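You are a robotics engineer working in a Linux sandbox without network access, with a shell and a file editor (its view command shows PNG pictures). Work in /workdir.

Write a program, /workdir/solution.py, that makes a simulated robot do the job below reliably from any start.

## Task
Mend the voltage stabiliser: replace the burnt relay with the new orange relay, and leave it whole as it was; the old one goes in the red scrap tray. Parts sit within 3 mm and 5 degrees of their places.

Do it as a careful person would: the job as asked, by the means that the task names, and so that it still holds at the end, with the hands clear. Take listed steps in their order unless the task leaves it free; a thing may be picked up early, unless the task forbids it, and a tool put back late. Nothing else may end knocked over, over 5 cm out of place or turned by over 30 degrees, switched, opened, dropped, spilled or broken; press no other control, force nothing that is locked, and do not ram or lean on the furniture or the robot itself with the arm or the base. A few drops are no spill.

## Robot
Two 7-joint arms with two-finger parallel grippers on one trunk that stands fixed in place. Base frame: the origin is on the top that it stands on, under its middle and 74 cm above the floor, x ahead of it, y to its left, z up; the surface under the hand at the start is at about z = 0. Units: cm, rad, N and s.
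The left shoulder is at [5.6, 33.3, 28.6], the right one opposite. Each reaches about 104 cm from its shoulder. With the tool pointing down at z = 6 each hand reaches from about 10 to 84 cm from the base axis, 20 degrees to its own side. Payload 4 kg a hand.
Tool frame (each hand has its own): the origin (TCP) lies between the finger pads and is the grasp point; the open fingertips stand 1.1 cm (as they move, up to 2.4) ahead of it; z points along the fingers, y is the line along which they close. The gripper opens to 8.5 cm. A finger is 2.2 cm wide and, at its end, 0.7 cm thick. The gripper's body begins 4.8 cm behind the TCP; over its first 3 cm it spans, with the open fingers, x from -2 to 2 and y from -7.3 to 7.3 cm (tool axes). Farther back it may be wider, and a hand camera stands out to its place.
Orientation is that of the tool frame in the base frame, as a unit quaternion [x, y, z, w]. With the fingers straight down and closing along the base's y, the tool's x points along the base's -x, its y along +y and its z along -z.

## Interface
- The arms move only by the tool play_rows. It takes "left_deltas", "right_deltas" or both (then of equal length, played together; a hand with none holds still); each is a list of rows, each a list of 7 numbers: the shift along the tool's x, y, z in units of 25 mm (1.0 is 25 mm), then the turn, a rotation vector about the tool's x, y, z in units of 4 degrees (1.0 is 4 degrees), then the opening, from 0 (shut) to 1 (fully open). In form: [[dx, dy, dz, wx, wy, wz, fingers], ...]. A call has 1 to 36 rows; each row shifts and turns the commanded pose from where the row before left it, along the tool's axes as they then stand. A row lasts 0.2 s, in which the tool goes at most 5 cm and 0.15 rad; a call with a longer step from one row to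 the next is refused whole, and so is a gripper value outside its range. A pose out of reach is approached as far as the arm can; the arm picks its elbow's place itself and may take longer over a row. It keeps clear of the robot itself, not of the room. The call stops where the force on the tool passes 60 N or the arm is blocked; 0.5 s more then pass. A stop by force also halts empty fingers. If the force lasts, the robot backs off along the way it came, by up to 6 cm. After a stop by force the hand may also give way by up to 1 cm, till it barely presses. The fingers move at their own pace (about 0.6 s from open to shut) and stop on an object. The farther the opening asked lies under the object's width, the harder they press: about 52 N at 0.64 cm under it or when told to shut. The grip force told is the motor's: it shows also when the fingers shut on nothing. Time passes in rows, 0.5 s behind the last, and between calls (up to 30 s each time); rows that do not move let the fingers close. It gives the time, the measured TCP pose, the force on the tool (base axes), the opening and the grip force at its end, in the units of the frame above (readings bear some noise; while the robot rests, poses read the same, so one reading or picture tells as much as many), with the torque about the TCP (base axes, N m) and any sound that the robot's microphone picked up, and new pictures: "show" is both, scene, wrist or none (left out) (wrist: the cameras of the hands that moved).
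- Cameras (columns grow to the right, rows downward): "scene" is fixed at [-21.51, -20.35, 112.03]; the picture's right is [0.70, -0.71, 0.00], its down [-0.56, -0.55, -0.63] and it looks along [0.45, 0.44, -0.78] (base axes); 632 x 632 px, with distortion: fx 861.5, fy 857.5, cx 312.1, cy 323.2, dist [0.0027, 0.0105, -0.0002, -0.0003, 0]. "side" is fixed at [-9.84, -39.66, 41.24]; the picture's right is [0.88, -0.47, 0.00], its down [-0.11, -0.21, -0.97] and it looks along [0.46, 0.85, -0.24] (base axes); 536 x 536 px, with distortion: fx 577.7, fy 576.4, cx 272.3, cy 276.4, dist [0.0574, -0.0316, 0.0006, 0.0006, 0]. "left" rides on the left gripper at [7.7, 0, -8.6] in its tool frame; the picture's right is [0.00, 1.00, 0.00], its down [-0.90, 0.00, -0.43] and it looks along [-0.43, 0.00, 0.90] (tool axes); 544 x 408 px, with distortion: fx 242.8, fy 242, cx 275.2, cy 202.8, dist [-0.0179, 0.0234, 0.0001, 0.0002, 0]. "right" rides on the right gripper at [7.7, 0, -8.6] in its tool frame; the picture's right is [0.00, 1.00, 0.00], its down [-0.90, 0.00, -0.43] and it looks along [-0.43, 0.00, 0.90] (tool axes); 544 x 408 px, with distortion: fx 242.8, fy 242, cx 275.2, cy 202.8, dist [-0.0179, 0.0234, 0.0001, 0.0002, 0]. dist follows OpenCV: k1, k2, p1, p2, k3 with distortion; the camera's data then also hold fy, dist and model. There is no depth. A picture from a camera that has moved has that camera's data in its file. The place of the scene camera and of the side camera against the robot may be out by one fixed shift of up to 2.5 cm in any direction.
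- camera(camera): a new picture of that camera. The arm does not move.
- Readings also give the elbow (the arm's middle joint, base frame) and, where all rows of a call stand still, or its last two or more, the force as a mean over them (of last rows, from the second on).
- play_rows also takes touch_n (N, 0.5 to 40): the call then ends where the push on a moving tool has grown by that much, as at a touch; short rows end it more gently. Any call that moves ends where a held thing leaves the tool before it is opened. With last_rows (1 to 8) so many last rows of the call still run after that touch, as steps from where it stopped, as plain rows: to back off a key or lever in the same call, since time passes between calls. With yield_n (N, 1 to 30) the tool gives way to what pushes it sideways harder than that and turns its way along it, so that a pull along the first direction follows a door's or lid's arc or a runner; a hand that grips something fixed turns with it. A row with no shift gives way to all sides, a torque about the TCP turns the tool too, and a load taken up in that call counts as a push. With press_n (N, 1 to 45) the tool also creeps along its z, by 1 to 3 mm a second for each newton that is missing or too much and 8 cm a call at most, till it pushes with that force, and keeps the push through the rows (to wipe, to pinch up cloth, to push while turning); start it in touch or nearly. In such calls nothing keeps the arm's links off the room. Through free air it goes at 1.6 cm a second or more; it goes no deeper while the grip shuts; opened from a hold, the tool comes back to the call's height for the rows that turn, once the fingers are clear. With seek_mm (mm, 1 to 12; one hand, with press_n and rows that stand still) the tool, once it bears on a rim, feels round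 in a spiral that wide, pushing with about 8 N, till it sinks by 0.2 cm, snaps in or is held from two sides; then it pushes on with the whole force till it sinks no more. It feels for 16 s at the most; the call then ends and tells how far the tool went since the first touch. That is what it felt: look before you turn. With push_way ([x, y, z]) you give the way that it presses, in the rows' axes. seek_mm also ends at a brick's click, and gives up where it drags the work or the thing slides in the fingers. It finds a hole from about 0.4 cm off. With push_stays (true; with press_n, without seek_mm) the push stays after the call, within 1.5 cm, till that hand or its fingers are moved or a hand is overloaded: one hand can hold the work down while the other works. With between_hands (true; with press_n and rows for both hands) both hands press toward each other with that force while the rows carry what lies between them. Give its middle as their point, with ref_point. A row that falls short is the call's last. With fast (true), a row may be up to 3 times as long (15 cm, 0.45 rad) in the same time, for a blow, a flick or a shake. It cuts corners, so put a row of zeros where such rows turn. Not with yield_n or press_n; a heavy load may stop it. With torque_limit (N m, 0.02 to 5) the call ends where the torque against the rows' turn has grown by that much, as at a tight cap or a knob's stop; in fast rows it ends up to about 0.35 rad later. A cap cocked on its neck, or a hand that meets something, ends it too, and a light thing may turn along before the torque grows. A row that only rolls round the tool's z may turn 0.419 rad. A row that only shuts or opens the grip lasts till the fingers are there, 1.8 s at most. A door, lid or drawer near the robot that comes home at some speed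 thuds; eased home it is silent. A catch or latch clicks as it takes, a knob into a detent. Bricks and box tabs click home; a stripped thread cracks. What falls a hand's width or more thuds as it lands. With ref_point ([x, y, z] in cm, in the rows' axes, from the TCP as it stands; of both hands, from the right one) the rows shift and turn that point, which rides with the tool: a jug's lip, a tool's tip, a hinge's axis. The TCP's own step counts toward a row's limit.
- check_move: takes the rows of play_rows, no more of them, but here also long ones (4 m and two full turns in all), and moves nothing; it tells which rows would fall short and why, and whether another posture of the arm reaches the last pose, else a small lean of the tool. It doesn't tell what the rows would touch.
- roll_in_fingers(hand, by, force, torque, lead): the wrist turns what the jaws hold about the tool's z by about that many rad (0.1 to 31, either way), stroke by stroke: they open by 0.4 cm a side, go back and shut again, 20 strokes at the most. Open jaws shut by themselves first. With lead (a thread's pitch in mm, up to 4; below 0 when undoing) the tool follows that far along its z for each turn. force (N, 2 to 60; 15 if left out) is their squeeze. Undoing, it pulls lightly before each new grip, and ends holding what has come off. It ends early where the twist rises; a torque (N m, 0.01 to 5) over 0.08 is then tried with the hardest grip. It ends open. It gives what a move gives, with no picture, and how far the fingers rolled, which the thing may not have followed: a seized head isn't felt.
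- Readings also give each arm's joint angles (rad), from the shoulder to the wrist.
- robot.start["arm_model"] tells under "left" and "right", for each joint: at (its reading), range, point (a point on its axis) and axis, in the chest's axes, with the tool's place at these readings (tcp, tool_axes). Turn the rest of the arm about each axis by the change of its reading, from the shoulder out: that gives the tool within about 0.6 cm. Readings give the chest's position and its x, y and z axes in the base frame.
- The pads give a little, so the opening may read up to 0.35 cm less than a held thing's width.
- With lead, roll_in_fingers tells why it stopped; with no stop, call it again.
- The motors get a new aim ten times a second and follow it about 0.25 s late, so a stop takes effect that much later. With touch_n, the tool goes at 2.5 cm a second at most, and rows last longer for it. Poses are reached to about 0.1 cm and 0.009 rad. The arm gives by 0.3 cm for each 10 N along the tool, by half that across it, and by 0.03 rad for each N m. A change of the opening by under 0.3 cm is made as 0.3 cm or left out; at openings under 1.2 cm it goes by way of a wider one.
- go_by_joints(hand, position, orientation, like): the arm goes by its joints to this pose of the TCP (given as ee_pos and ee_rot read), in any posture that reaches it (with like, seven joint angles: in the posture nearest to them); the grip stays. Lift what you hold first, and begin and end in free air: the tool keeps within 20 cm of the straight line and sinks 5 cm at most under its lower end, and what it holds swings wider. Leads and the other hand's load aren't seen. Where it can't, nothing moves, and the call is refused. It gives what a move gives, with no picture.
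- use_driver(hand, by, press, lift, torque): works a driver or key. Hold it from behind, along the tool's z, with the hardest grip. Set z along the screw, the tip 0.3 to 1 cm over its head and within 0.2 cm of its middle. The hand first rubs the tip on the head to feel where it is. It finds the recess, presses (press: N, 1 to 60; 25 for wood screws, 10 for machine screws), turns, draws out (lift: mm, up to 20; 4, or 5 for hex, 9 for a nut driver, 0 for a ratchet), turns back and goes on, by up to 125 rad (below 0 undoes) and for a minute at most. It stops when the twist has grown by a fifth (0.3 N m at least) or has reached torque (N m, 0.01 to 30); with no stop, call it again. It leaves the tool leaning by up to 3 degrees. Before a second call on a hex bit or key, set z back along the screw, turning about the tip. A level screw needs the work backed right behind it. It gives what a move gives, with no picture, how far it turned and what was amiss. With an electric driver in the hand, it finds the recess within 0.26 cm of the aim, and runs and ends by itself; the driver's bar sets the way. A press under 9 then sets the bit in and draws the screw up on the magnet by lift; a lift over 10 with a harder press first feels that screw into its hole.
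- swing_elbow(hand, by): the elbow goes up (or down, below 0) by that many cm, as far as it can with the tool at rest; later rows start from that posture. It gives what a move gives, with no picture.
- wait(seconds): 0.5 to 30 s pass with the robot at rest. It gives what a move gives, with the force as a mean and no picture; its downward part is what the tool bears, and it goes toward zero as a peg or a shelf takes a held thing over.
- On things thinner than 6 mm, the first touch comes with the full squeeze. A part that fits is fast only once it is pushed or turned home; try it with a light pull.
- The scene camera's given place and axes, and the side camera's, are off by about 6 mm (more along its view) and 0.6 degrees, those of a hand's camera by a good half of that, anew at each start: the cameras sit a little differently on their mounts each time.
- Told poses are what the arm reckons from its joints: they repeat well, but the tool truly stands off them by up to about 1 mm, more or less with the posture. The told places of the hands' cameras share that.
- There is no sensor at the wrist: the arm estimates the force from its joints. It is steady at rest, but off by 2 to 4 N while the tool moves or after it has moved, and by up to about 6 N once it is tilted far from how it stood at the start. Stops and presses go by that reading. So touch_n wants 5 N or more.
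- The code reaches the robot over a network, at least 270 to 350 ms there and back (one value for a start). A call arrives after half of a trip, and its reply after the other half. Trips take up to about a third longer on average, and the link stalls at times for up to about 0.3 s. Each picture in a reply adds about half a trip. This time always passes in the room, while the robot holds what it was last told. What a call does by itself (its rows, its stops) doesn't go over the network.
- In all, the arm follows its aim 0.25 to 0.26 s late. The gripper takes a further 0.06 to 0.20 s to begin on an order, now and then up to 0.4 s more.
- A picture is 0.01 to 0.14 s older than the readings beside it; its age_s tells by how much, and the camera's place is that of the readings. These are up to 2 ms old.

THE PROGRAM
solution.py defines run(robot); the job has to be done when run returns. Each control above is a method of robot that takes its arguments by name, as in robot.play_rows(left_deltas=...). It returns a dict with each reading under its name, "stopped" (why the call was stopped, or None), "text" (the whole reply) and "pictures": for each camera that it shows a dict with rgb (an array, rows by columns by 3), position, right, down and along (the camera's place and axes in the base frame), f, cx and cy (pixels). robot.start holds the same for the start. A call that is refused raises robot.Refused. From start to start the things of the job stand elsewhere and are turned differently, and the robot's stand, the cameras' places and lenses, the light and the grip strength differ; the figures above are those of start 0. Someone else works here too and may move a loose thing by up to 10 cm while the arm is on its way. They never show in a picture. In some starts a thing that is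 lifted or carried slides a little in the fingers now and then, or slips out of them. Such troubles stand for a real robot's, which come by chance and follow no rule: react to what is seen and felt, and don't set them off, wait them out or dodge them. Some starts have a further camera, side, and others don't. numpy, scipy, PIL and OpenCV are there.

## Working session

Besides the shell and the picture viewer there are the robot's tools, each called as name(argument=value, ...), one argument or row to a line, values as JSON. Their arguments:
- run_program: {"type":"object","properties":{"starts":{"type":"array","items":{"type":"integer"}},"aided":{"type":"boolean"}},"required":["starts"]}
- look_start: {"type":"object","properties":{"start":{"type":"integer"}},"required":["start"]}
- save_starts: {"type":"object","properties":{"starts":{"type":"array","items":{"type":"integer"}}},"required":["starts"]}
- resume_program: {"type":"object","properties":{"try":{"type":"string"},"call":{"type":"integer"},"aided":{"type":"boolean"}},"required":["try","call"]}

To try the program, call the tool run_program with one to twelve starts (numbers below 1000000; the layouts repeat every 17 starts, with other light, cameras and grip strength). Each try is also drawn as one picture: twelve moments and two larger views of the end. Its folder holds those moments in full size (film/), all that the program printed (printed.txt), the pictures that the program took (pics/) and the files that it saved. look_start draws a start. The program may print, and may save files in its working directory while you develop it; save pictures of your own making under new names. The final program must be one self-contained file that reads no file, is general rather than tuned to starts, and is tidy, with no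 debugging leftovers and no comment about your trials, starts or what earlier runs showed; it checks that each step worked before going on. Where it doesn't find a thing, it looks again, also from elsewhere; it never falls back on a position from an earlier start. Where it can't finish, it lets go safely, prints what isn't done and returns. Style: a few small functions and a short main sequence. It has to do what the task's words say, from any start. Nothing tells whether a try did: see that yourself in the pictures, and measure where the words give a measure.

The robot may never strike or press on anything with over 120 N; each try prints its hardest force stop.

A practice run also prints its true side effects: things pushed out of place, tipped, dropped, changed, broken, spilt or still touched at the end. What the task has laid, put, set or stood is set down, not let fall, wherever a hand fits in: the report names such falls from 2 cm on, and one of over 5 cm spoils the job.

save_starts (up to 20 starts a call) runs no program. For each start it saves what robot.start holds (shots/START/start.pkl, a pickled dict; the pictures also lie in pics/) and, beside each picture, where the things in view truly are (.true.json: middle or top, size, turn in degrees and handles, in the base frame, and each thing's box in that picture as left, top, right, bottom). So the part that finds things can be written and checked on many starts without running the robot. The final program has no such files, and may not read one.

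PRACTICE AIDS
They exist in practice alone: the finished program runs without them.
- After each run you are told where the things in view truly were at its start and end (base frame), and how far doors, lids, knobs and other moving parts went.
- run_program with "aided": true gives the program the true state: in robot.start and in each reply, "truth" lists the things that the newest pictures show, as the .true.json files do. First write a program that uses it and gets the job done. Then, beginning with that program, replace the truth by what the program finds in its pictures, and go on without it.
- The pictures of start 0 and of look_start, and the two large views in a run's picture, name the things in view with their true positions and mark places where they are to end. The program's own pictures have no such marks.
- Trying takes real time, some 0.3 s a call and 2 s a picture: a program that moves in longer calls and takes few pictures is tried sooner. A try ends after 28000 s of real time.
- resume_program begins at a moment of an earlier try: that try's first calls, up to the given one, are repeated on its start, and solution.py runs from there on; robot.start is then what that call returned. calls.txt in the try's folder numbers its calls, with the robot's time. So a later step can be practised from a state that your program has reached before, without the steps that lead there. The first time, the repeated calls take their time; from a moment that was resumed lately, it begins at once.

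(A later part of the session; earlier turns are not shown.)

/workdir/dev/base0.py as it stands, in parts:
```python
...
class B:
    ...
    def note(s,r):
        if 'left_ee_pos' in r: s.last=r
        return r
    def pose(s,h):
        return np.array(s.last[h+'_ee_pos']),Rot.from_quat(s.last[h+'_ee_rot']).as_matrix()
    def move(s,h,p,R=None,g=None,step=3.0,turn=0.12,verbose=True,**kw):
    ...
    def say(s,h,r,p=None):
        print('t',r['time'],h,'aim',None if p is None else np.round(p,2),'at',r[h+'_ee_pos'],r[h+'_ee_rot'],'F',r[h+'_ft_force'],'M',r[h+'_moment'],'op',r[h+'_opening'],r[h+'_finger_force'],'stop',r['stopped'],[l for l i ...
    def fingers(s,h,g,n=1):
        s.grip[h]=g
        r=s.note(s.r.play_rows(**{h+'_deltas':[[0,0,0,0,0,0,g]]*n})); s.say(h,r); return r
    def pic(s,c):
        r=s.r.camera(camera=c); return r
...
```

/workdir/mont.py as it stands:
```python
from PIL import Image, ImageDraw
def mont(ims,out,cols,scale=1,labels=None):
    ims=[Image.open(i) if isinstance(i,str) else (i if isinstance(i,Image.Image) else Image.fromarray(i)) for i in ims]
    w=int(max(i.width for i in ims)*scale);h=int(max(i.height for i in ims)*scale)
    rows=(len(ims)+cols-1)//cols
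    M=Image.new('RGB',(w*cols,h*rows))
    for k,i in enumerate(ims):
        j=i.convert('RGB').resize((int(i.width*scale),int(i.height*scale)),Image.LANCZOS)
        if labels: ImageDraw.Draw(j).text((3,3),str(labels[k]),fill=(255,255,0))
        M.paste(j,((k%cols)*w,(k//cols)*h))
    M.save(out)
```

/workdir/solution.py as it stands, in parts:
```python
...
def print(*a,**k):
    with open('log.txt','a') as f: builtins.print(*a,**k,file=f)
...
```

run_program(
  starts=[17,34,51,68,85,102,119,136],
  aided=true,
)

```text
start 17: the program ran to its end; ended at 68 s after 34 calls; force stops 0; side effects: stab burnt is still touched; picture: runs/006_start17/film.png
truly, at the start (base frame, cm): voltage stabiliser middle [24.1, 20.8, 3.9], turned -88.0 degrees; orange relay middle [23.9, 25.8, 9.1], turned 92.0 degrees; orange relay middle [24.3, 15.8, 9.1], turned 92.0 degrees; orange relay middle [39.0, 14.0, 1.2], turned -97.0 degrees; clear cover middle [24.1, 20.8, 10.8], turned -88.0 degrees; burnt relay middle [24.1, 20.8, 9.1], turned 92.0 degrees; red scrap tray top [28.3, 40.0, 0.4], turned 90.0 degrees; orange pack cover middle [46.3, -15.5, 6.6], turned -90.0 degrees; leaflet middle [56.5, 19.2, 13.3], turned -98.0 degrees; red scrap tray middle [28.3, 40.0, 1.5], turned -90.0 degrees; cell holder middle [36.3, -15.5, 0.9], turned -90.0 degrees; relay block middle [26.8, 4.0, 0.8], turned -90.0 degrees; yellow banana plug middle [40.7, 58.2, 0.6], turned 90.0 degrees; yellow banana lead middle [28.5, 60.8, 0.3]; cell holder middle [26.8, -15.5, 0.9], turned -90.0 degrees
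truly, at the end (base frame, cm): voltage stabiliser middle [24.1, 20.7, 3.9], turned -88.0 degrees; orange relay middle [23.9, 25.7, 9.1], turned 92.0 degrees; orange relay middle [24.3, 15.7, 9.1], turned 92.0 degrees; orange relay middle [39.0, 14.0, 1.2], turned -97.0 degrees; clear cover middle [14.0, 3.1, 3.8], turned -88.0 degrees; burnt relay middle [23.0, 21.3, 12.4], turned 95.0 degrees; red scrap tray top [28.3, 40.0, 0.4], turned 90.0 degrees; relay block middle [26.8, 4.0, 0.8], turned -90.0 degrees; red scrap tray middle [28.3, 40.0, 1.5], turned -90.0 degrees; leaflet middle [56.5, 19.2, 13.3], turned -98.0 degrees; cell holder middle [26.8, -15.5, 0.9], turned -90.0 degrees; cell holder middle [36.3, -15.5, 0.9], turned -90.0 degrees; yellow banana lead middle [28.5, 60.8, 0.3]; yellow banana plug middle [40.7, 58.2, 0.6], turned 90.0 degrees; orange pack cover middle [46.3, -15.5, 6.6], turned -90.0 degrees

start 34: the program ran to its end; ended at 67 s after 33 calls; force stops 0; side effects: stab burnt is still touched; picture: runs/006_start34/film.png
truly, at the start (base frame, cm): voltage stabiliser middle [24.1, 20.8, 3.9], turned -88.0 degrees; orange relay middle [23.9, 25.8, 9.1], turned 92.0 degrees; orange relay middle [24.3, 15.8, 9.1], turned 92.0 degrees; orange relay middle [39.0, 14.0, 1.2], turned -97.0 degrees; clear cover middle [24.1, 20.8, 10.8], turned -88.0 degrees; burnt relay middle [24.1, 20.8, 9.1], turned 92.0 degrees; red scrap tray top [28.3, 40.0, 0.4], turned 90.0 degrees; orange pack cover middle [46.3, -15.5, 6.6], turned -90.0 degrees; relay block middle [26.8, 4.0, 0.8], turned -90.0 degrees; leaflet middle [56.5, 19.3, 13.3], turned -98.0 degrees; cell holder middle [36.3, -15.5, 0.9], turned -90.0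 degrees; cell holder middle [26.8, -15.5, 0.9], turned -90.0 degrees; blue spacer middle [37.3, -27.5, 1.5], turned 90.0 degrees; black thumb nut middle [43.3, -27.5, 0.8], turned 90.0 degrees; red scrap tray middle [28.3, 40.0, 1.5], turned -90.0 degrees; blue spacer middle [37.3, -32.5, 1.5], turned 90.0 degrees
truly, at the end (base frame, cm): voltage stabiliser middle [24.0, 20.6, 3.9], turned -87.0 degrees; orange relay middle [23.8, 25.6, 9.1], turned 93.0 degrees; orange relay middle [24.3, 15.7, 9.1], turned 93.0 degrees; orange relay middle [39.0, 14.0, 1.2], turned -97.0 degrees; clear cover middle [14.0, 3.1, 3.8], turned -88.0 degrees; burnt relay middle [24.1, 20.8, 12.1], turned 95.0 degrees; red scrap tray top [28.3, 40.0, 0.4], turned 90.0 degrees; relay block middle [26.8, 4.0, 0.8], turned -90.0 degrees; red scrap tray middle [28.3, 40.0, 1.5], turned -90.0 degrees; leaflet middle [56.5, 19.3, 13.3], turned -98.0 degrees; cell holder middle [26.8, -15.5, 0.9], turned -90.0 degrees; cell holder middle [36.3, -15.5, 0.9], turned -90.0 degrees; yellow banana lead middle [28.4, 60.8, 0.3]; yellow banana plug middle [40.7, 58.2, 0.6], turned 90.0 degrees; orange pack cover middle [46.3, -15.5, 6.6], turned -90.0 degrees

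start 51: the program ran to its end; ended at 89 s after 44 calls; force stops 0; side effects: stab burnt is still touched; picture: runs/006_start51/film.png
truly, at the start (base frame, cm): voltage stabiliser middle [24.1, 20.8, 3.9], turned -88.0 degrees; orange relay middle [23.9, 25.8, 9.1], turned 92.0 degrees; orange relay middle [24.3, 15.8, 9.1], turned 92.0 degrees; orange relay middle [39.0, 14.0, 1.2], turned -97.0 degrees; clear cover middle [24.1, 20.8, 10.8], turned -88.0 degrees; burnt relay middle [24.1, 20.8, 9.1], turned 92.0 degrees; red scrap tray top [28.3, 40.0, 0.4], turned 90.0 degrees; orange pack cover middle [46.3, -15.5, 6.6], turned -90.0 degrees; relay block middle [26.8, 4.0, 0.8], turned -90.0 degrees; leaflet middle [56.5, 19.2, 13.3], turned -98.0 degrees; cell holder middle [36.3, -15.5, 0.9], turned -90.0 degrees; cell holder middle [26.8, -15.5, 0.9], turned -90.0 degrees; red scrap tray middle [28.3, 40.0, 1.5], turned -90.0 degrees; yellow banana plug middle [40.7, 58.2, 0.6], turned 90.0 degrees; blue spacer middle [37.3, -27.5, 1.5], turned 90.0 degrees; black thumb nut middle [43.3, -27.5, 0.8], turned 90.0 degrees
truly, at the end (base frame, cm): voltage stabiliser middle [23.4, 19.7, 3.9], turned -86.0 degrees; orange relay middle [23.1, 24.7, 9.1], turned 94.0 degrees; orange relay middle [23.8, 14.7, 9.1], turned 94.0 degrees; orange relay middle [39.0, 14.0, 1.2], turned -97.0 degrees; clear cover middle [14.0, 3.1, 3.8], turned -88.0 degrees; burnt relay middle [23.4, 19.8, 9.3], turned 95.0 degrees; red scrap tray top [28.3, 40.0, 0.4], turned 90.0 degrees; relay block middle [26.8, 4.0, 0.8], turned -90.0 degrees; red scrap tray middle [28.3, 40.0, 1.5], turned -90.0 degrees; leaflet middle [56.5, 19.2, 13.3],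 turned -98.0 degrees; cell holder middle [26.8, -15.5, 0.9], turned -90.0 degrees; cell holder middle [36.3, -15.5, 0.9], turned -90.0 degrees; yellow banana plug middle [40.7, 58.2, 0.6], turned 90.0 degrees; yellow banana lead middle [28.5, 60.8, 0.3]; orange pack cover middle [46.3, -15.5, 6.6], turned -90.0 degrees; yellow banana plug middle [40.7, 63.4, 0.6], turned 90.0 degrees

start 68: the program ran to its end; ended at 70 s after 31 calls; force stops 0; side effects: stab burnt is still touched; picture: runs/006_start68/film.png
truly, at the start (base frame, cm): voltage stabiliser middle [24.1, 20.8, 3.9], turned -88.0 degrees; orange relay middle [23.9, 25.8, 9.1], turned 92.0 degrees; orange relay middle [24.3, 15.8, 9.1], turned 92.0 degrees; orange relay middle [39.0, 14.0, 1.2], turned -97.0 degrees; clear cover middle [24.1, 20.8, 10.8], turned -88.0 degrees; burnt relay middle [24.1, 20.8, 9.1], turned 92.0 degrees; red scrap tray top [28.3, 40.0, 0.4], turned 90.0 degrees; orange pack cover middle [46.3, -15.5, 6.6], turned -90.0 degrees; relay block middle [26.8, 4.0, 0.8], turned -90.0 degrees; leaflet middle [56.5, 19.3, 13.3], turned -98.0 degrees; cell holder middle [36.3, -15.5, 0.9], turned -90.0 degrees; cell holder middle [26.8, -15.5, 0.9], turned -90.0 degrees; yellow banana plug middle [40.7, 58.2, 0.6], turned 90.0 degrees; red scrap tray middle [28.3, 40.0, 1.5], turned -90.0 degrees; blue spacer middle [37.3, -27.5, 1.5], turned 90.0 degrees; yellow banana plug middle [40.7, 63.4, 0.6], turned 90.0 degrees
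truly, at the end (base frame, cm): voltage stabiliser middle [24.1, 20.8, 3.9], turned -87.0 degrees; orange relay middle [23.8, 25.8, 9.1], turned 93.0 degrees; orange relay middle [24.3, 15.8, 9.1], turned 93.0 degrees; orange relay middle [39.0, 14.0, 1.2], turned -97.0 degrees; clear cover middle [14.0, 3.1, 3.8], turned -88.0 degrees; burnt relay middle [24.1, 20.8, 12.0], turned 95.0 degrees; red scrap tray top [28.3, 40.0, 0.4], turned 90.0 degrees; relay block middle [26.8, 4.0, 0.8], turned -90.0 degrees; red scrap tray middle [28.3, 40.0, 1.5], turned -90.0 degrees; leaflet middle [56.5, 19.3, 13.3], turned -98.0 degrees; cell holder middle [26.8, -15.5, 0.9], turned -90.0 degrees; cell holder middle [36.3, -15.5, 0.9], turned -90.0 degrees; yellow banana plug middle [40.7, 58.2, 0.6], turned 90.0 degrees; yellow banana lead middle [28.4, 60.8, 0.3]; orange pack cover middle [46.3, -15.5, 6.6], turned -90.0 degrees; yellow banana plug middle [40.7, 63.4, 0.6], turned 90.0 degrees

start 85: the program ran to its end; ended at 68 s after 34 calls; force stops 0; side effects: stab burnt is still touched; picture: runs/006_start85/film.png
truly, at the start (base frame, cm): voltage stabiliser middle [24.1, 20.8, 3.9], turned -88.0 degrees; orange relay middle [23.9, 25.8, 9.1], turned 92.0 degrees; orange relay middle [24.3, 15.8, 9.1], turned 92.0 degrees; orange relay middle [39.0, 14.0, 1.2], turned -97.0 degrees; clear cover middle [24.1, 20.8, 10.8], turned -88.0 degrees; burnt relay middle [24.1, 20.8, 9.1], turned 92.0 degrees; red scrap tray top [28.3, 40.0, 0.4], turned 90.0 degrees; orange pack cover middle [46.3, -15.5, 6.6], turned -90.0 degrees; relay block middle [26.8, 4.0, 0.8], turned -90.0 degrees; cell holder middle [36.3, -15.5, 0.9], turned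 -90.0 degrees; leaflet middle [56.5, 19.3, 13.3], turned -98.0 degrees; cell holder middle [26.8, -15.5, 0.9], turned -90.0 degrees; yellow banana plug middle [40.7, 58.2, 0.6], turned 90.0 degrees; blue spacer middle [37.3, -27.5, 1.5], turned 90.0 degrees; yellow banana plug middle [40.7, 63.4, 0.6], turned 90.0 degrees; red scrap tray middle [28.3, 40.0, 1.5], turned -90.0 degrees
truly, at the end (base frame, cm): voltage stabiliser middle [24.0, 20.7, 3.9], turned -87.0 degrees; orange relay middle [23.8, 25.7, 9.1], turned 93.0 degrees; orange relay middle [24.3, 15.7, 9.1], turned 93.0 degrees; orange relay middle [39.0, 14.0, 1.2], turned -97.0 degrees; clear cover middle [14.0, 3.1, 3.8], turned -88.0 degrees; burnt relay middle [24.1, 20.8, 12.2], turned 95.0 degrees; red scrap tray top [28.3, 40.0, 0.4], turned 90.0 degrees; relay block middle [26.8, 4.0, 0.8], turned -90.0 degrees; red scrap tray middle [28.3, 40.0, 1.5], turned -90.0 degrees; leaflet middle [56.5, 19.3, 13.3], turned -98.0 degrees; cell holder middle [26.8, -15.5, 0.9], turned -90.0 degrees; yellow banana plug middle [40.7, 58.2, 0.6], turned 90.0 degrees; yellow banana plug middle [40.7, 63.4, 0.6], turned 90.0 degrees; yellow banana lead middle [28.4, 60.8, 0.3]; cell holder middle [36.3, -15.5, 0.9], turned -90.0 degrees; black banana plug middle [40.7, 70.2, 0.6], turned 90.0 degrees

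start 102: the program ran to its end; ended at 86 s after 45 calls; force stops 0; side effects: stab burnt is still touched; picture: runs/006_start102/film.png
truly, at the start (base frame, cm): voltage stabiliser middle [24.1, 20.8, 3.9], turned -88.0 degrees; orange relay middle [23.9, 25.8, 9.1], turned 92.0 degrees; orange relay middle [24.3, 15.8, 9.1], turned 92.0 degrees; orange relay middle [39.0, 14.0, 1.2], turned -97.0 degrees; clear cover middle [24.1, 20.8, 10.8], turned -88.0 degrees; burnt relay middle [24.1, 20.8, 9.1], turned 92.0 degrees; red scrap tray top [28.3, 40.0, 0.4], turned 90.0 degrees; orange pack cover middle [46.3, -15.5, 6.6], turned -90.0 degrees; relay block middle [26.8, 4.0, 0.8], turned -90.0 degrees; cell holder middle [36.3, -15.5, 0.9], turned -90.0 degrees; leaflet middle [56.5, 19.3, 13.3], turned -98.0 degrees; cell holder middle [26.8, -15.5, 0.9], turned -90.0 degrees; blue spacer middle [37.3, -27.5, 1.5], turned 90.0 degrees; black thumb nut middle [43.3, -27.5, 0.8], turned 90.0 degrees; red scrap tray middle [28.3, 40.0, 1.5], turned -90.0 degrees; blue spacer middle [37.3, -32.5, 1.5], turned 90.0 degrees
truly, at the end (base frame, cm): voltage stabiliser middle [23.5, 19.4, 3.9], turned -85.0 degrees; orange relay middle [23.1, 24.4, 9.1], turned 95.0 degrees; orange relay middle [23.9, 14.4, 9.1], turned 95.0 degrees; orange relay middle [39.0, 14.0, 1.2], turned -97.0 degrees; clear cover middle [14.0, 3.1, 3.8], turned -88.0 degrees; burnt relay middle [23.5, 19.5, 9.3], turned 95.0 degrees; red scrap tray top [28.3, 40.0, 0.4], turned 90.0 degrees; relay block middle [26.8, 4.0, 0.8], turned -90.0 degrees; red scrap tray middle [28.3, 40.0, 1.5], turned -90.0 degrees; leaflet middle [56.5, 19.3, 13.3], turned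 -98.0 degrees; cell holder middle [26.8, -15.5, 0.9], turned -90.0 degrees; cell holder middle [36.3, -15.5, 0.9], turned -90.0 degrees; orange pack cover middle [46.3, -15.5, 6.6], turned -90.0 degrees; yellow banana lead middle [28.4, 60.8, 0.3]; yellow banana plug middle [40.7, 58.2, 0.6], turned 90.0 degrees

start 119: the program ran to its end; ended at 88 s after 44 calls; force stops 0; side effects: stab burnt is still touched; picture: runs/006_start119/film.png
truly, at the start (base frame, cm): voltage stabiliser middle [24.1, 20.8, 3.9], turned -88.0 degrees; orange relay middle [23.9, 25.8, 9.1], turned 92.0 degrees; orange relay middle [24.3, 15.8, 9.1], turned 92.0 degrees; orange relay middle [39.0, 14.0, 1.2], turned -97.0 degrees; clear cover middle [24.1, 20.8, 10.8], turned -88.0 degrees; burnt relay middle [24.1, 20.8, 9.1], turned 92.0 degrees; red scrap tray top [28.3, 40.0, 0.4], turned 90.0 degrees; relay block middle [26.8, 4.0, 0.8], turned -90.0 degrees; leaflet middle [56.5, 19.2, 13.3], turned -98.0 degrees; orange pack cover middle [46.3, -15.5, 6.6], turned -90.0 degrees; cell holder middle [36.3, -15.5, 0.9], turned -90.0 degrees; cell holder middle [26.8, -15.5, 0.9], turned -90.0 degrees; yellow banana plug middle [40.7, 58.2, 0.6], turned 90.0 degrees; blue spacer middle [37.3, -27.5, 1.5], turned 90.0 degrees; yellow banana lead middle [28.5, 60.8, 0.3]; yellow banana plug middle [40.7, 63.4, 0.6], turned 90.0 degrees
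truly, at the end (base frame, cm): voltage stabiliser middle [23.8, 19.8, 3.9], turned -88.0 degrees; orange relay middle [23.6, 24.8, 9.1], turned 92.0 degrees; orange relay middle [24.0, 14.8, 9.1], turned 92.0 degrees; orange relay middle [39.0, 14.0, 1.2], turned -97.0 degrees; clear cover middle [14.0, 3.0, 3.8], turned -88.0 degrees; burnt relay middle [23.7, 20.6, 12.4], turned 95.0 degrees; red scrap tray top [28.3, 40.0, 0.4], turned 90.0 degrees; relay block middle [26.8, 4.0, 0.8], turned -90.0 degrees; red scrap tray middle [28.3, 40.0, 1.5], turned -90.0 degrees; leaflet middle [56.5, 19.2, 13.3], turned -98.0 degrees; cell holder middle [26.8, -15.5, 0.9], turned -90.0 degrees; cell holder middle [36.3, -15.5, 0.9], turned -90.0 degrees; yellow banana lead middle [28.5, 60.8, 0.3]; yellow banana plug middle [40.7, 58.2, 0.6], turned 90.0 degrees; orange pack cover middle [46.3, -15.5, 6.6], turned -90.0 degrees; yellow banana plug middle [40.7, 63.4, 0.6], turned 90.0 degrees

start 136: the program ran to its end; ended at 89 s after 44 calls; force stops 0; side effects: stab burnt is still touched; picture: runs/006_start136/film.png
truly, at the start (base frame, cm): voltage stabiliser middle [24.1, 20.8, 3.9], turned -88.0 degrees; orange relay middle [23.9, 25.8, 9.1], turned 92.0 degrees; orange relay middle [24.3, 15.8, 9.1], turned 92.0 degrees; orange relay middle [39.0, 14.0, 1.2], turned -97.0 degrees; clear cover middle [24.1, 20.8, 10.8], turned -88.0 degrees; burnt relay middle [24.1, 20.8, 9.1], turned 92.0 degrees; red scrap tray top [28.3, 40.0, 0.4], turned 90.0 degrees; relay block middle [26.8, 4.0, 0.8], turned -90.0 degrees; leaflet middle [56.5, 19.2, 13.3], turned -98.0 degrees; orange pack cover middle [46.3, -15.5, 6.6], turned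 -90.0 degrees; cell holder middle [36.3, -15.5, 0.9], turned -90.0 degrees; cell holder middle [26.8, -15.5, 0.9], turned -90.0 degrees; yellow banana plug middle [40.7, 58.2, 0.6], turned 90.0 degrees; yellow banana lead middle [28.5, 60.8, 0.3]; yellow banana plug middle [40.7, 63.4, 0.6], turned 90.0 degrees; red scrap tray middle [28.3, 40.0, 1.5], turned -90.0 degrees
truly, at the end (base frame, cm): voltage stabiliser middle [23.9, 20.1, 3.9], turned -88.0 degrees; orange relay middle [23.7, 25.1, 9.1], turned 92.0 degrees; orange relay middle [24.1, 15.1, 9.1], turned 92.0 degrees; orange relay middle [39.0, 14.0, 1.2], turned -97.0 degrees; clear cover middle [14.0, 3.0, 3.8], turned -88.0 degrees; burnt relay middle [23.7, 21.4, 12.5], turned 95.0 degrees; red scrap tray top [28.3, 40.0, 0.4], turned 90.0 degrees; relay block middle [26.8, 4.0, 0.8], turned -90.0 degrees; red scrap tray middle [28.3, 40.0, 1.5], turned -90.0 degrees; leaflet middle [56.5, 19.2, 13.3], turned -98.0 degrees; yellow banana plug middle [40.7, 58.2, 0.6], turned 90.0 degrees; yellow banana lead middle [28.5, 60.8, 0.3]; yellow banana plug middle [40.7, 63.4, 0.6], turned 90.0 degrees; cell holder middle [26.8, -15.5, 0.9], turned -90.0 degrees; cell holder middle [36.3, -15.5, 0.9], turned -90.0 degrees; black banana plug middle [40.7, 70.2, 0.6], turned 90.0 degrees
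```

```bash
cd /workdir && for s in 17 34 51 68 85 102 119 136; do echo == $s; grep pull runs/006_start$s/log.txt; done; cat runs/006_start34/log.txt | cut -c1-420 | grep -v pull
```

```text
== 17
pull [(0.0, -9.8, 3.9), (0.0, -14.6, 3.9), (0.0, -17.8, 3.9), (1.09, 0.6, 3.9)]
pull [(0.0, -20.3, 3.9), (0.0, -23.6, 3.9), (0.22, -23.7, 3.9), (2.31, 3.0, 3.9)]
== 34
pull [(0.0, -3.8, 3.9), (0.0, -9.6, 3.9), (0.0, -14.4, 3.9), (1.34, 1.8, 3.9)]
pull [(0.0, -21.4, 3.9), (0.06, -23.8, 3.9), (0.24, -24.1, 3.9), (2.33, 3.1, 3.9)]
== 51
pull [(0.0, -3.9, 3.9), (0.01, -9.6, 3.9), (0.62, 1.3, 3.9)]
pull [(0.06, -23.9, 3.9), (0.07, 3.0, 3.9), (0.08, 1.0, 3.9), (0.08, -2.3, 3.9)]
== 68
pull [(0.0, -3.6, 3.9), (0.0, -9.4, 3.9), (0.62, -2.3, 3.9)]
pull [(0.0, -17.1, 3.9), (0.01, -20.3, 3.9), (0.21, -20.4, 3.9), (2.05, 3.7, 3.9)]
== 85
pull [(0.0, -1.6, 3.9), (0.0, -7.2, 3.9), (0.0, -12.2, 3.9), (0.83, 2.4, 3.9)]
pull [(0.01, -23.6, 3.9), (0.18, -23.8, 3.9), (0.41, -18.1, 3.9), (1.84, 2.0, 3.9)]
== 102
pull [(0.0, -4.6, 3.9), (0.0, -10.3, 3.9), (0.0, -15.0, 3.9), (0.63, -1.1, 3.9)]
pull [(0.05, -26.8, 3.9), (0.06, -0.8, 3.9), (0.06, -4.0, 3.9), (0.06, -8.4, 3.9)]
== 119
pull [(0.0, -5.2, 3.9), (0.0, -11.2, 3.9), (0.58, -2.0, 3.9)]
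pull [(0.15, -27.3, 3.9), (0.18, -4.4, 3.9), (0.19, -6.9, 3.9), (0.19, -12.4, 3.9)]
== 136
pull [(0.0, -4.0, 3.9), (0.0, -9.7, 3.9), (0.0, -14.1, 3.9), (1.0, -1.5, 3.9)]
pull [(0.25, -26.4, 3.9), (0.26, -27.1, 3.9), (0.3, -26.0, 3.9), (3.46, 2.5, 3.9)]
[([24.1, 20.8, 3.9], -88.0, 0)]
t 6.8 right aim None at [24.1, 20.8, 14.94] [0.693, 0.721, -0.003, 0.001] F [-0.4, -0.2, 0.6] M [-0.04, -0.02, 0.21] op 1.4 59.3 stop None []
t 16.1 right aim None at [24.1, 20.77, 14.94] [0.692, 0.722, 0.0, 0.0] F [-0.9, -0.3, 0.2] M [0.03, -0.08, 0.08] op 1.4 59.5 stop stopped in row 5 (right hand): it sank and bears again, or is held from two sides; the commanded pose is now the measured one ['the right tool went since the first touch: [-0.15, -0.14, -0.63]', 'heard: snap']
[([24.1, 20.8, 10.8], -88.0, 0)] [([24.1, 20.8, 3.9], -88.0, 0)]
t 27.0 right aim None at [13.99, 3.04, 8.01] [0.695, 0.719, 0.0, 0.001] F [-0.2, -0.3, -0.6] M [0.02, -0.12, 0.19] op 4.68 0.1 stop None []
[([14.0, 3.1, 3.8], -88.0, 0)]
t 34.5 right aim None at [24.1, 20.84, 11.17] [0.695, 0.719, -0.001, 0.001] F [-0.8, -0.1, 0.3] M [-0.03, -0.2, 0.22] op 2.4 59.5 stop None []
t 50.1 right aim None at [24.09, 20.87, 11.15] [0.694, 0.72, -0.003, 0.002] F [-1.3, -0.4, 0.1] M [0.15, -0.3, 0.08] op 2.4 59.3 stop stopped in row 5 (right hand): it sank and bears again, or is held from two sides; the commanded pose is now the measured one ['the right tool went since the first touch: [-0.28, 0.14, -0.91]', 'heard: snap']
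[([24.1, 20.9, 9.1], 92.0, 0)] [([24.1, 20.8, 3.9], -88.0, 0)]
t 62.9 right aim None at [24.07, 20.8, 11.16] [0.694, 0.72, -0.001, 0.001] F [0.7, 0.3, -0.7] M [-0.11, -0.07, 0.14] op 2.4 60.1 stop stopped in row 5 (right hand): it sank and bears again, or is held from two sides; the commanded pose is now the measured one ['the right tool went since the first touch: [0.04, -0.33, -0.91]', 'heard: snap']
[([24.1, 20.8, 9.1], 92.0, 0)] [([24.1, 20.8, 3.9], -88.0, 0)]
```

```bash
cd /workdir && cat runs/006_start102/calls.txt | sed -n 10,22p; cat dev/base0.py > solution.py; cat >> solution.py <<'E'
def T(r,n):
    return [(x['centre'],x['yaw'],x['tilt'],x['foot_top_z']) for x in r['truth'] if x['name']==n]
def run(robot):
    b=B(robot); h='right'; b.grip[h]=0
    b.say(h,robot.start)
    for k in range(12):
        p,R=b.cmd[h]; r=b.move(h,p+[0,0,0.25],R,verbose=False)
        print(r[h+'_ee_pos'],r[h+'_ft_force'],T(r,'voltage stabiliser'),T(r,'burnt relay')[0][0],(r['stopped'] or '')[30:110])
E
```

```text
10 18.1 s play_rows
11 22.0 s play_rows
12 23.3 s play_rows
13 26.0 s play_rows
14 28.1 s play_rows
15 29.6 s play_rows
16 31.2 s play_rows
17 33.6 s play_rows
18 35.0 s play_rows
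19 37.0 s play_rows
20 38.2 s play_rows
21 39.2 s play_rows
22 40.3 s play_rows
```

resume_program(
  try="006_start102",
  call=20,
  aided=true,
)

```text
start 102: the program ran to its end; ended at 51 s after 12 calls; force stops 0; side effects: stab burnt is still touched; picture: runs/007_start102/film.png
truly, at the start (base frame, cm): voltage stabiliser middle [24.1, 20.8, 3.9], turned -88.0 degrees; orange relay middle [23.9, 25.8, 9.1], turned 92.0 degrees; orange relay middle [24.3, 15.8, 9.1], turned 92.0 degrees; orange relay middle [39.0, 14.0, 1.2], turned -97.0 degrees; clear cover middle [24.1, 20.8, 10.8], turned -88.0 degrees; burnt relay middle [24.1, 20.8, 9.1], turned 92.0 degrees; red scrap tray top [28.3, 40.0, 0.4], turned 90.0 degrees; orange pack cover middle [46.3, -15.5, 6.6], turned -90.0 degrees; relay block middle [26.8, 4.0, 0.8], turned -90.0 degrees; cell holder middle [36.3, -15.5, 0.9], turned -90.0 degrees; leaflet middle [56.5, 19.3, 13.3], turned -98.0 degrees; cell holder middle [26.8, -15.5, 0.9], turned -90.0 degrees; blue spacer middle [37.3, -27.5, 1.5], turned 90.0 degrees; black thumb nut middle [43.3, -27.5, 0.8], turned 90.0 degrees; red scrap tray middle [28.3, 40.0, 1.5], turned -90.0 degrees; blue spacer middle [37.3, -32.5, 1.5], turned 90.0 degrees
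truly, at the end (base frame, cm): voltage stabiliser middle [23.8, 20.3, 3.9], turned -88.0 degrees; orange relay middle [23.6, 25.3, 9.1], turned 92.0 degrees; orange relay middle [24.0, 15.3, 9.1], turned 92.0 degrees; orange relay middle [39.0, 14.0, 1.2], turned -97.0 degrees; clear cover middle [14.0, 3.1, 3.8], turned -88.0 degrees; burnt relay middle [23.8, 20.4, 9.1], turned 92.0 degrees; red scrap tray top [28.3, 40.0, 0.4], turned 90.0 degrees; relay block middle [26.8, 4.0, 0.8], turned -90.0 degrees; red scrap tray middle [28.3, 40.0, 1.5], turned -90.0 degrees; leaflet middle [56.5, 19.3, 13.3], turned -98.0 degrees; cell holder middle [26.8, -15.5, 0.9], turned -90.0 degrees; cell holder middle [36.3, -15.5, 0.9], turned -90.0 degrees; yellow banana lead middle [28.4, 60.8, 0.3]; orange pack cover middle [46.3, -15.5, 6.6], turned -90.0 degrees; yellow banana plug middle [40.7, 58.2, 0.6], turned 90.0 degrees
t 38.2 right aim None at [24.11, 20.74, 11.19] [0.695, 0.719, -0.002, -0.001] F [2.4, 0.3, -4.9] M [-0.04, -0.04, -0.03] op 2.39 57.5 stop None []
[24.11, 20.75, 11.19] [3.2, 0.7, -8.8] [([24.1, 20.8, 3.9], -88.0, 0, [0.0, 7.8])] [24.1, 20.8, 9.1] 
[24.11, 20.75, 11.19] [3.8, 2.5, -13.8] [([24.1, 20.8, 3.9], -88.0, 0, [0.0, 7.8])] [24.1, 20.8, 9.1] 
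[24.11, 20.75, 11.19] [4.3, 3.8, -17.1] [([24.1, 20.8, 3.9], -88.0, 0, [0.0, 7.8])] [24.1, 20.8, 9.1] 
[24.11, 20.75, 11.19] [5.0, 5.6, -22.0] [([24.1, 20.8, 3.9], -88.0, 0, [0.0, 7.8])] [24.1, 20.8, 9.1] 
[24.1, 20.75, 11.19] [5.4, 6.8, -25.4] [([24.1, 20.8, 3.9], -88.0, 0, [0.0, 7.8])] [24.1, 20.8, 9.1] 
[23.99, 20.62, 11.21] [3.3, 4.7, -26.4] [([24.0, 20.7, 3.9], -88.0, 0, [0.0, 7.8])] [24.0, 20.7, 9.1] 
[23.99, 20.62, 11.21] [3.7, 6.7, -27.1] [([24.0, 20.7, 3.9], -88.0, 0, [0.0, 7.8])] [24.0, 20.7, 9.1] 
[23.98, 20.52, 11.22] [3.1, 5.7, -27.3] [([23.9, 20.6, 3.9], -88.0, 0, [0.0, 7.8])] [23.9, 20.6, 9.1] 
[23.95, 20.47, 11.23] [2.4, 6.3, -28.2] [([23.9, 20.5, 3.9], -88.0, 0, [0.0, 7.8])] [23.9, 20.5, 9.1] 
[23.95, 20.44, 11.24] [2.5, 6.1, -28.3] [([23.9, 20.5, 3.9], -88.0, 0, [0.0, 7.8])] [23.9, 20.5, 9.1] 
[23.88, 20.38, 11.25] [2.2, 6.3, -27.9] [([23.8, 20.4, 3.9], -88.0, 0, [0.0, 7.8])] [23.9, 20.4, 9.1] 
[23.87, 20.31, 11.25] [0.9, 6.3, -27.9] [([23.8, 20.3, 3.9], -88.0, 0, [0.0, 7.8])] [23.8, 20.4, 9.1]
```

```bash
cd /workdir && cat > dev/kin0.py <<'E'
def Rz(a): return Rot.from_euler('z',a).as_matrix()
def Ry(a): return Rot.from_euler('y',a).as_matrix()
def tool(yaw,lean=0): return Rz(np.radians(yaw))@np.diag([1.,-1,-1])@Ry(np.radians(lean))
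class Kin:
    def __init__(s,start,h):
        m=start['arm_model'][h]; P=np.array(m['point'])
        s.S=np.r_[P[0,:2],P[1,2]]+start['chest position']
        s.L=[np.linalg.norm(P[3]-P[1]),np.linalg.norm(P[5]-P[3]),np.linalg.norm(m['tcp']-P[5])]
        k=m['axis'][0][2]; s.sign=np.array([k,1,-k,1,-k,1,-k])
    def fk(s,q):
        a=np.array(q)*s.sign
        U=Rz(a[0])@Ry(a[1]);F=U@Rz(a[2])@Ry(a[3]);H=F@Rz(a[4])@Ry(a[5])@Rz(a[6]+np.pi)
        return s.S+U[:,2]*s.L[0]+F[:,2]*s.L[1]+H[:,2]*s.L[2],H
    def ik(s,p,R):
        u,f,h=s.L; d=p-h*R[:,2]-s.S; D=np.linalg.norm(d)
        bend=np.arccos(np.clip((D*D-u*u-f*f)/(2*u*f),-1,1))
        az=np.arctan2(d[1],d[0]); el=np.arccos(d[2]/D)-np.arctan2(f*np.sin(bend),u+f*np.cos(bend))
        a,b,c=Rot.from_matrix((Rz(az)@Ry(el+bend)).T@R@Rz(np.pi)).as_euler('ZYZ')
        w=lambda x:(x+np.pi)%(2*np.pi)-np.pi
        return [np.array([az,el,0,bend,*x])*s.sign for x in ((a,b,c),(w(a+np.pi),-b,w(c+np.pi)))]
E
cat dev/base0.py dev/kin0.py > tmp/t.py; cat >> tmp/t.py <<'E'
np.set_printoptions(precision=3,suppress=True)
for s in [0,3]:
  d=pickle.load(open(f'shots/{s}/start.pkl','rb'))
  for h in ['left','right']:
    k=Kin(d,h); p,R=k.fk(d[h+'_joint angles']); print(k.L,p,d[h+'_ee_pos'],Rot.from_matrix(R).as_quat(),k.ik(p,R)[0],d[h+'_joint angles'])
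E
python3 tmp/t.py
cat dev/base0.py dev/kin0.py > solution.py; cat >> solution.py <<'E'
import builtins
def print(*a,**k):
    with open('log.txt','a') as f: builtins.print(*a,**k,file=f)
np.set_printoptions(precision=2,suppress=True)
def T(r,n):
    return [(x['centre'],x['yaw'],x['tilt']) for x in r['truth'] if x['name']==n]
def go(b,K,h,p,R,i=0):
    q=K[h].ik(np.array(p,float),R)[i]; t=b.last['time']; q0=np.array(b.last[h+'_joint angles'])
    try: r=b.note(b.r.go_by_joints(hand=h,position=list(map(float,p)),orientation=Rot.from_matrix(R).as_quat().tolist(),like=q.tolist()))
    except b.r.Refused as e: print('refused',p,q,e); return
    b.cmd[h]=(np.array(p,float),R)
    print('go',h,p,r[h+'_ee_pos'],'dq',np.abs(q-q0).max().round(2),'dt',round(r['time']-t,1),q,np.array(r[h+'_joint angles'])-q,r['stopped'],[l for l in r['text'].split('\n') if not l.startswith(('left','right','chest','time'))])
def pull(b,h,R):
    z0=b.pose(h)[0][2]; log=[]
    for k in range(20):
        p,_=b.cmd[h]; r=b.move(h,p+[0,0,0.2],R,verbose=False)
        print(r[h+'_ee_pos'],r[h+'_ft_force'],T(r,'voltage stabiliser'),r['stopped'])
        if 'pop' in r['text']: break
def run(robot):
    b=B(robot); K={h:Kin(robot.start,h) for h in ('left','right')}
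    b.move('right',b.cmd['right'][0]*[1,1,0]+[0,0,40],verbose=False)
    go(b,K,'right',[25,-50,40],tool(-100))
    h='left'
    b.move(h,b.cmd[h][0]*[1,1,0]+[0,0,42],verbose=False)
    for p,y,l in [([32,45,40],60,10),([36,22,40],0,10),([30,5,38],-50,10),([15,8,36],-20,0),([24,24,30],-90,0),([26,24,30],80,0)]:
        go(b,K,h,p,tool(y,l)); b.pic(h)
    c=np.array([24.1,20.8,0]); R=tool(-88)
    go(b,K,h,c+[0,0,22],R); b.pic(h)
    b.move(h,c+[0,0,14.9],R,g=0.5);print(b.last[h+'_joint angles'])
    b.fingers(h,0); pull(b,h,R)
    b.move(h,c+[0,0,22],R,verbose=False)
    go(b,K,h,[14,3,22],R)
    b.move(h,[14,3,8],R);print(b.last[h+'_joint angles'])
    b.fingers(h,0.42)
    b.move(h,[14,3,20],R,verbose=False); b.pic(h)
    R=tool(2,-15); g=c+[0,0,10.1]-1.2*R[:,2]
    go(b,K,h,g+[0,0,8],R); b.pic(h)
    b.move(h,g,R);print(b.last[h+'_joint angles']); b.pic(h); b.pic('side')
    b.fingers(h,0); pull(b,h,R)
    b.move(h,g+[0,0,10],R);print(b.last[h+'_joint angles']); b.pic(h); b.pic('side')
    R=tool(90,65)
    go(b,K,h,[26.8,4,20],R,1); b.pic('side'); b.pic(h)
    b.move(h,[26.8,4,6],R);print(b.last[h+'_joint angles']); b.pic('side'); b.pic(h); b.pic('scene')
E
```

```text
[np.float64(42.07797167164786), np.float64(31.43554675840711), np.float64(30.950413567511504)] [31.868 44.643 42.466] [31.58, 44.21, 42.41] [-0.003  1.    -0.002 -0.001] [-0.427 -0.067  0.     1.548 -0.004  1.664 -2.72 ] [-0.904, -0.075, -0.429, 1.548, -0.035, 1.665, -2.674]
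[np.float64(42.08091372582112), np.float64(31.441746134717135), np.float64(30.950001615508846)] [37.251  5.429 30.056] [37.2, 5.54, 30.0] [-0.001  1.    -0.     0.   ] [ 0.889  0.457 -0.     1.285  0.001  1.4    2.255] [0.894, 0.457, 0.009, 1.285, -0.003, 1.4, 2.258]
[np.float64(42.07765915542356), np.float64(31.438901062219085), np.float64(30.950240709887865)] [39.233 53.284 40.522] [39.95, 53.43, 40.41] [0.001 1.    0.001 0.001] [-0.547  0.178  0.     1.346  0.001  1.614 -2.592] [-0.094, 0.204, 0.588, 1.346, -0.112, 1.621, -2.473]
[np.float64(42.07898406568295), np.float64(31.44476267997582), np.float64(30.950040387695783)] [37.063  6.853 41.748] [36.94, 6.94, 41.72] [-0.     1.     0.001 -0.   ] [ 0.908  0.492 -0.     0.853 -0.002  1.796  2.234] [0.911, 0.492, 0.007, 0.853, -0.005, 1.796, 2.236]
```

run_program(
  starts=[102],
  aided=true,
)

```text
start 102: the program ran to its end; ended at 101 s after 51 calls; force stops 0; side effects: stab burnt is still touched; picture: runs/008_start102/film.png
truly, at the start (base frame, cm): voltage stabiliser middle [24.1, 20.8, 3.9], turned -88.0 degrees; orange relay middle [23.9, 25.8, 9.1], turned 92.0 degrees; orange relay middle [24.3, 15.8, 9.1], turned 92.0 degrees; orange relay middle [39.0, 14.0, 1.2], turned -97.0 degrees; clear cover middle [24.1, 20.8, 10.8], turned -88.0 degrees; burnt relay middle [24.1, 20.8, 9.1], turned 92.0 degrees; red scrap tray top [28.3, 40.0, 0.4], turned 90.0 degrees; orange pack cover middle [46.3, -15.5, 6.6], turned -90.0 degrees; relay block middle [26.8, 4.0, 0.8], turned -90.0 degrees; cell holder middle [36.3, -15.5, 0.9], turned -90.0 degrees; leaflet middle [56.5, 19.3, 13.3], turned -98.0 degrees; cell holder middle [26.8, -15.5, 0.9], turned -90.0 degrees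; blue spacer middle [37.3, -27.5, 1.5], turned 90.0 degrees; black thumb nut middle [43.3, -27.5, 0.8], turned 90.0 degrees; red scrap tray middle [28.3, 40.0, 1.5], turned -90.0 degrees; blue spacer middle [37.3, -32.5, 1.5], turned 90.0 degrees
truly, at the end (base frame, cm): voltage stabiliser middle [24.1, 20.8, 3.9], turned -88.0 degrees; orange relay middle [23.9, 25.8, 9.1], turned 92.0 degrees; orange relay middle [24.3, 15.9, 9.1], turned 92.0 degrees; orange relay middle [39.0, 14.0, 1.2], turned -97.0 degrees; clear cover middle [13.9, 3.1, 3.8], turned -88.0 degrees; burnt relay middle [26.7, 6.1, 5.4], turned 180.0 degrees; red scrap tray top [28.3, 40.0, 0.4], turned 90.0 degrees; relay block middle [26.8, 4.0, 0.8], turned -90.0 degrees; cell holder middle [26.8, -15.5, 0.9], turned -90.0 degrees; cell holder middle [36.3, -15.5, 0.9], turned -90.0 degrees; orange pack cover middle [46.3, -15.5, 6.6], turned -90.0 degrees; leaflet middle [56.5, 19.3, 13.3], turned -98.0 degrees; blue spacer middle [37.3, -27.5, 1.5], turned 90.0 degrees; black thumb nut middle [43.3, -27.5, 0.8], turned 90.0 degrees; teal cell middle [27.0, -50.0, 3.8], turned 90.0 degrees; red scrap tray middle [28.3, 40.0, 1.5], turned -90.0 degrees
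```

```bash
cd /workdir && d=$(ls -d runs/* | tail -1); echo $d; cut -c1-250 $d/log.txt; python3 -c "
from mont import *;import glob
f=sorted(glob.glob('$d/pics/*.png'))
f=[x for x in f if '000_' not in x]
g=[x for x in f if 'left' in x][:12]
mont(g,'tmp/m.png',3,1,[x[-12:] for x in g])
g=[x for x in f if 'left' not in x]+[[x for x in f if 'left' in x][-1]]
mont(g,'tmp/m2.png',3,0.9,[x[-12:] for x in g])"
```

```text
runs/008_start102
go right [25, -50, 40] [25.02, -49.99, 40.01] dq 3.33 dt 10.7 [-0.73 -0.14 -0.    1.69 -0.    1.59 -1.02] [ 0.04 -0.    0.04  0.    0.01 -0.   -0.  ] None []
go left [32, 45, 40] [32.01, 45.06, 39.97] dq 1.8 dt 6.3 [-0.3  -0.17  0.    1.72  0.12  1.46 -0.75] [-0.06 -0.   -0.04  0.   -0.01 -0.01  0.02] None []
go left [36, 22, 40] [36.01, 21.93, 40.04] dq 0.78 dt 3.5 [ 0.42 -0.11  0.    1.68  0.07  1.41 -0.43] [-0.05  0.   -0.04 -0.01 -0.    0.    0.01] None []
go left [30, 5, 38] [29.98, 4.99, 37.96] dq 0.49 dt 2.9 [ 0.86  0.    0.    1.64 -0.    1.33  0.01] [-0.26  0.01 -0.26 -0.01  0.    0.    0.  ] None []
go left [15, 8, 36] [14.98, 7.97, 35.96] dq 0.89 dt 4.2 [ 1.23 -0.11  0.    1.79  0.    1.46 -0.88] [-0.06  0.   -0.05 -0.   -0.01  0.    0.01] None []
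go left [24, 24, 30] [24.0, 24.05, 29.96] dq 1.97 dt 7.3 [ 0.46 -0.24  0.    2.09  0.    1.3   1.11] [-0.   -0.    0.01  0.    0.   -0.    0.01] None []
go left [26, 24, 30] [25.95, 23.99, 30.01] dq 2.93 dt 10.1 [ 0.42 -0.2   0.    2.05  0.    1.28 -1.82] [-0.03 -0.   -0.02  0.   -0.   -0.    0.01] None []
go left [24.1 20.8 22. ] [24.04, 20.82, 22.03] dq 2.75 dt 9.6 [ 0.59 -0.1   0.    2.26 -0.    0.98  0.94] [ 0.01 -0.    0.01 -0.    0.    0.    0.01] None []
t 59.7 left aim [24.1 20.8 14.9] at [24.07, 20.84, 14.9] [0.719, -0.695, -0.002, 0.001] F [0.9, 0.6, 1.8] M [-0.09, -0.05, 0.14] op 4.28 0.0 stop None []
[0.59, 0.059, 0.007, 2.417, -0.002, 0.67, 0.953]
t 61.3 left aim None at [24.2, 20.81, 14.9] [0.72, -0.694, -0.001, -0.001] F [3.5, 1.8, 2.0] M [-0.21, 0.04, 0.05] op 1.4 57.6 stop None []
[24.2, 20.81, 14.9] [4.6, 2.6, -3.9] [([24.1, 20.8, 3.9], -88.0, 0)] None
[24.2, 20.81, 14.9] [5.5, 1.9, -9.7] [([24.1, 20.8, 3.9], -88.0, 0)] None
[24.17, 20.75, 15.43] [1.6, 2.0, -1.2] [([24.1, 20.8, 3.9], -88.0, 0)] None
go left [14, 3, 22] [13.99, 2.98, 21.98] dq 0.73 dt 3.1 [ 1.31  0.12  0.    2.04 -0.    0.98  0.23] [-0.03  0.   -0.03  0.    0.   -0.    0.  ] None []
t 71.1 left aim [14.  3.  8.] at [13.98, 2.99, 7.98] [0.719, -0.695, -0.001, 0.002] F [0.8, 1.2, -0.2] M [-0.27, 0.13, -0.06] op 1.4 57.2 stop None []
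[1.271, 0.417, -0.042, 2.262, 0.03, 0.461, 0.201]
t 72.6 left aim None at [13.98, 3.01, 7.99] [0.719, -0.695, -0.001, 0.002] F [0.5, 1.0, 0.7] M [-0.24, 0.12, -0.04] op 3.61 0.2 stop None []
go left [24.41 20.81 19.26] [24.44, 20.85, 19.23] dq 0.81 dt 3.8 [ 0.42  0.14  0.    2.17 -0.13  1.07 -0.38] [ 0.03  0.    0.04  0.   -0.01  0.    0.01] None []
t 80.2 left aim [24.41 20.81 11.26] at [24.44, 20.79, 11.25] [0.991, 0.018, -0.133, 0.002] F [1.3, 2.0, -0.3] M [-0.28, 0.17, -0.04] op 3.61 0.0 stop None []
[0.438, 0.328, 0.026, 2.295, -0.176, 0.768, -0.307]
t 82.7 left aim None at [24.43, 20.82, 11.22] [0.991, 0.018, -0.131, 0.002] F [2.3, 3.8, -0.9] M [-0.18, 0.21, -0.04] op 2.81 58.3 stop None []
[24.43, 20.82, 11.22] [2.9, 2.4, -7.7] [([24.1, 20.8, 3.9], -88.0, 0)] None
[24.43, 20.82, 11.22] [4.1, 2.0, -15.0] [([24.1, 20.8, 3.9], -88.0, 0)] None
[24.42, 20.82, 11.23] [4.9, 1.8, -21.6] [([24.1, 20.8, 3.9], -88.0, 0)] None
[24.42, 20.82, 11.23] [5.5, 1.3, -27.5] [([24.1, 20.8, 3.9], -88.0, 0)] None
[24.4, 20.84, 11.34] [5.7, 0.8, -29.8] [([24.1, 20.8, 3.9], -88.0, 0)] None
[24.39, 20.86, 11.53] [6.0, -0.9, -30.7] [([24.1, 20.8, 3.9], -88.0, 0)] None
[24.37, 20.84, 12.66] [1.8, -0.6, 1.4] [([24.1, 20.8, 3.9], -88.0, 0)] None
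t 92.0 left aim [24.41 20.81 21.26] at [24.36, 20.82, 21.27] [0.991, 0.018, -0.131, 0.002] F [2.0, 0.4, -3.2] M [-0.03, 0.49, -0.2] op 2.81 57.6 stop None []
[0.447, 0.099, 0.031, 2.135, -0.127, 1.15, -0.386]
refused [26.8, 4, 20] [ 1.22  0.99  0.    1.2  -2.79 -2.03  0.31] it found no way there; nothing moved
t 99.0 left aim [26.8  4.   6. ] at [26.8, 4.06, 5.94] [0.595, 0.595, 0.382, -0.382] F [2.2, 2.6, -2.0] M [-0.14, -0.17, 0.34] op 2.81 57.7 stop None []
[1.463, 1.285, 0.517, 1.187, 0.016, 1.778, -2.583]
```

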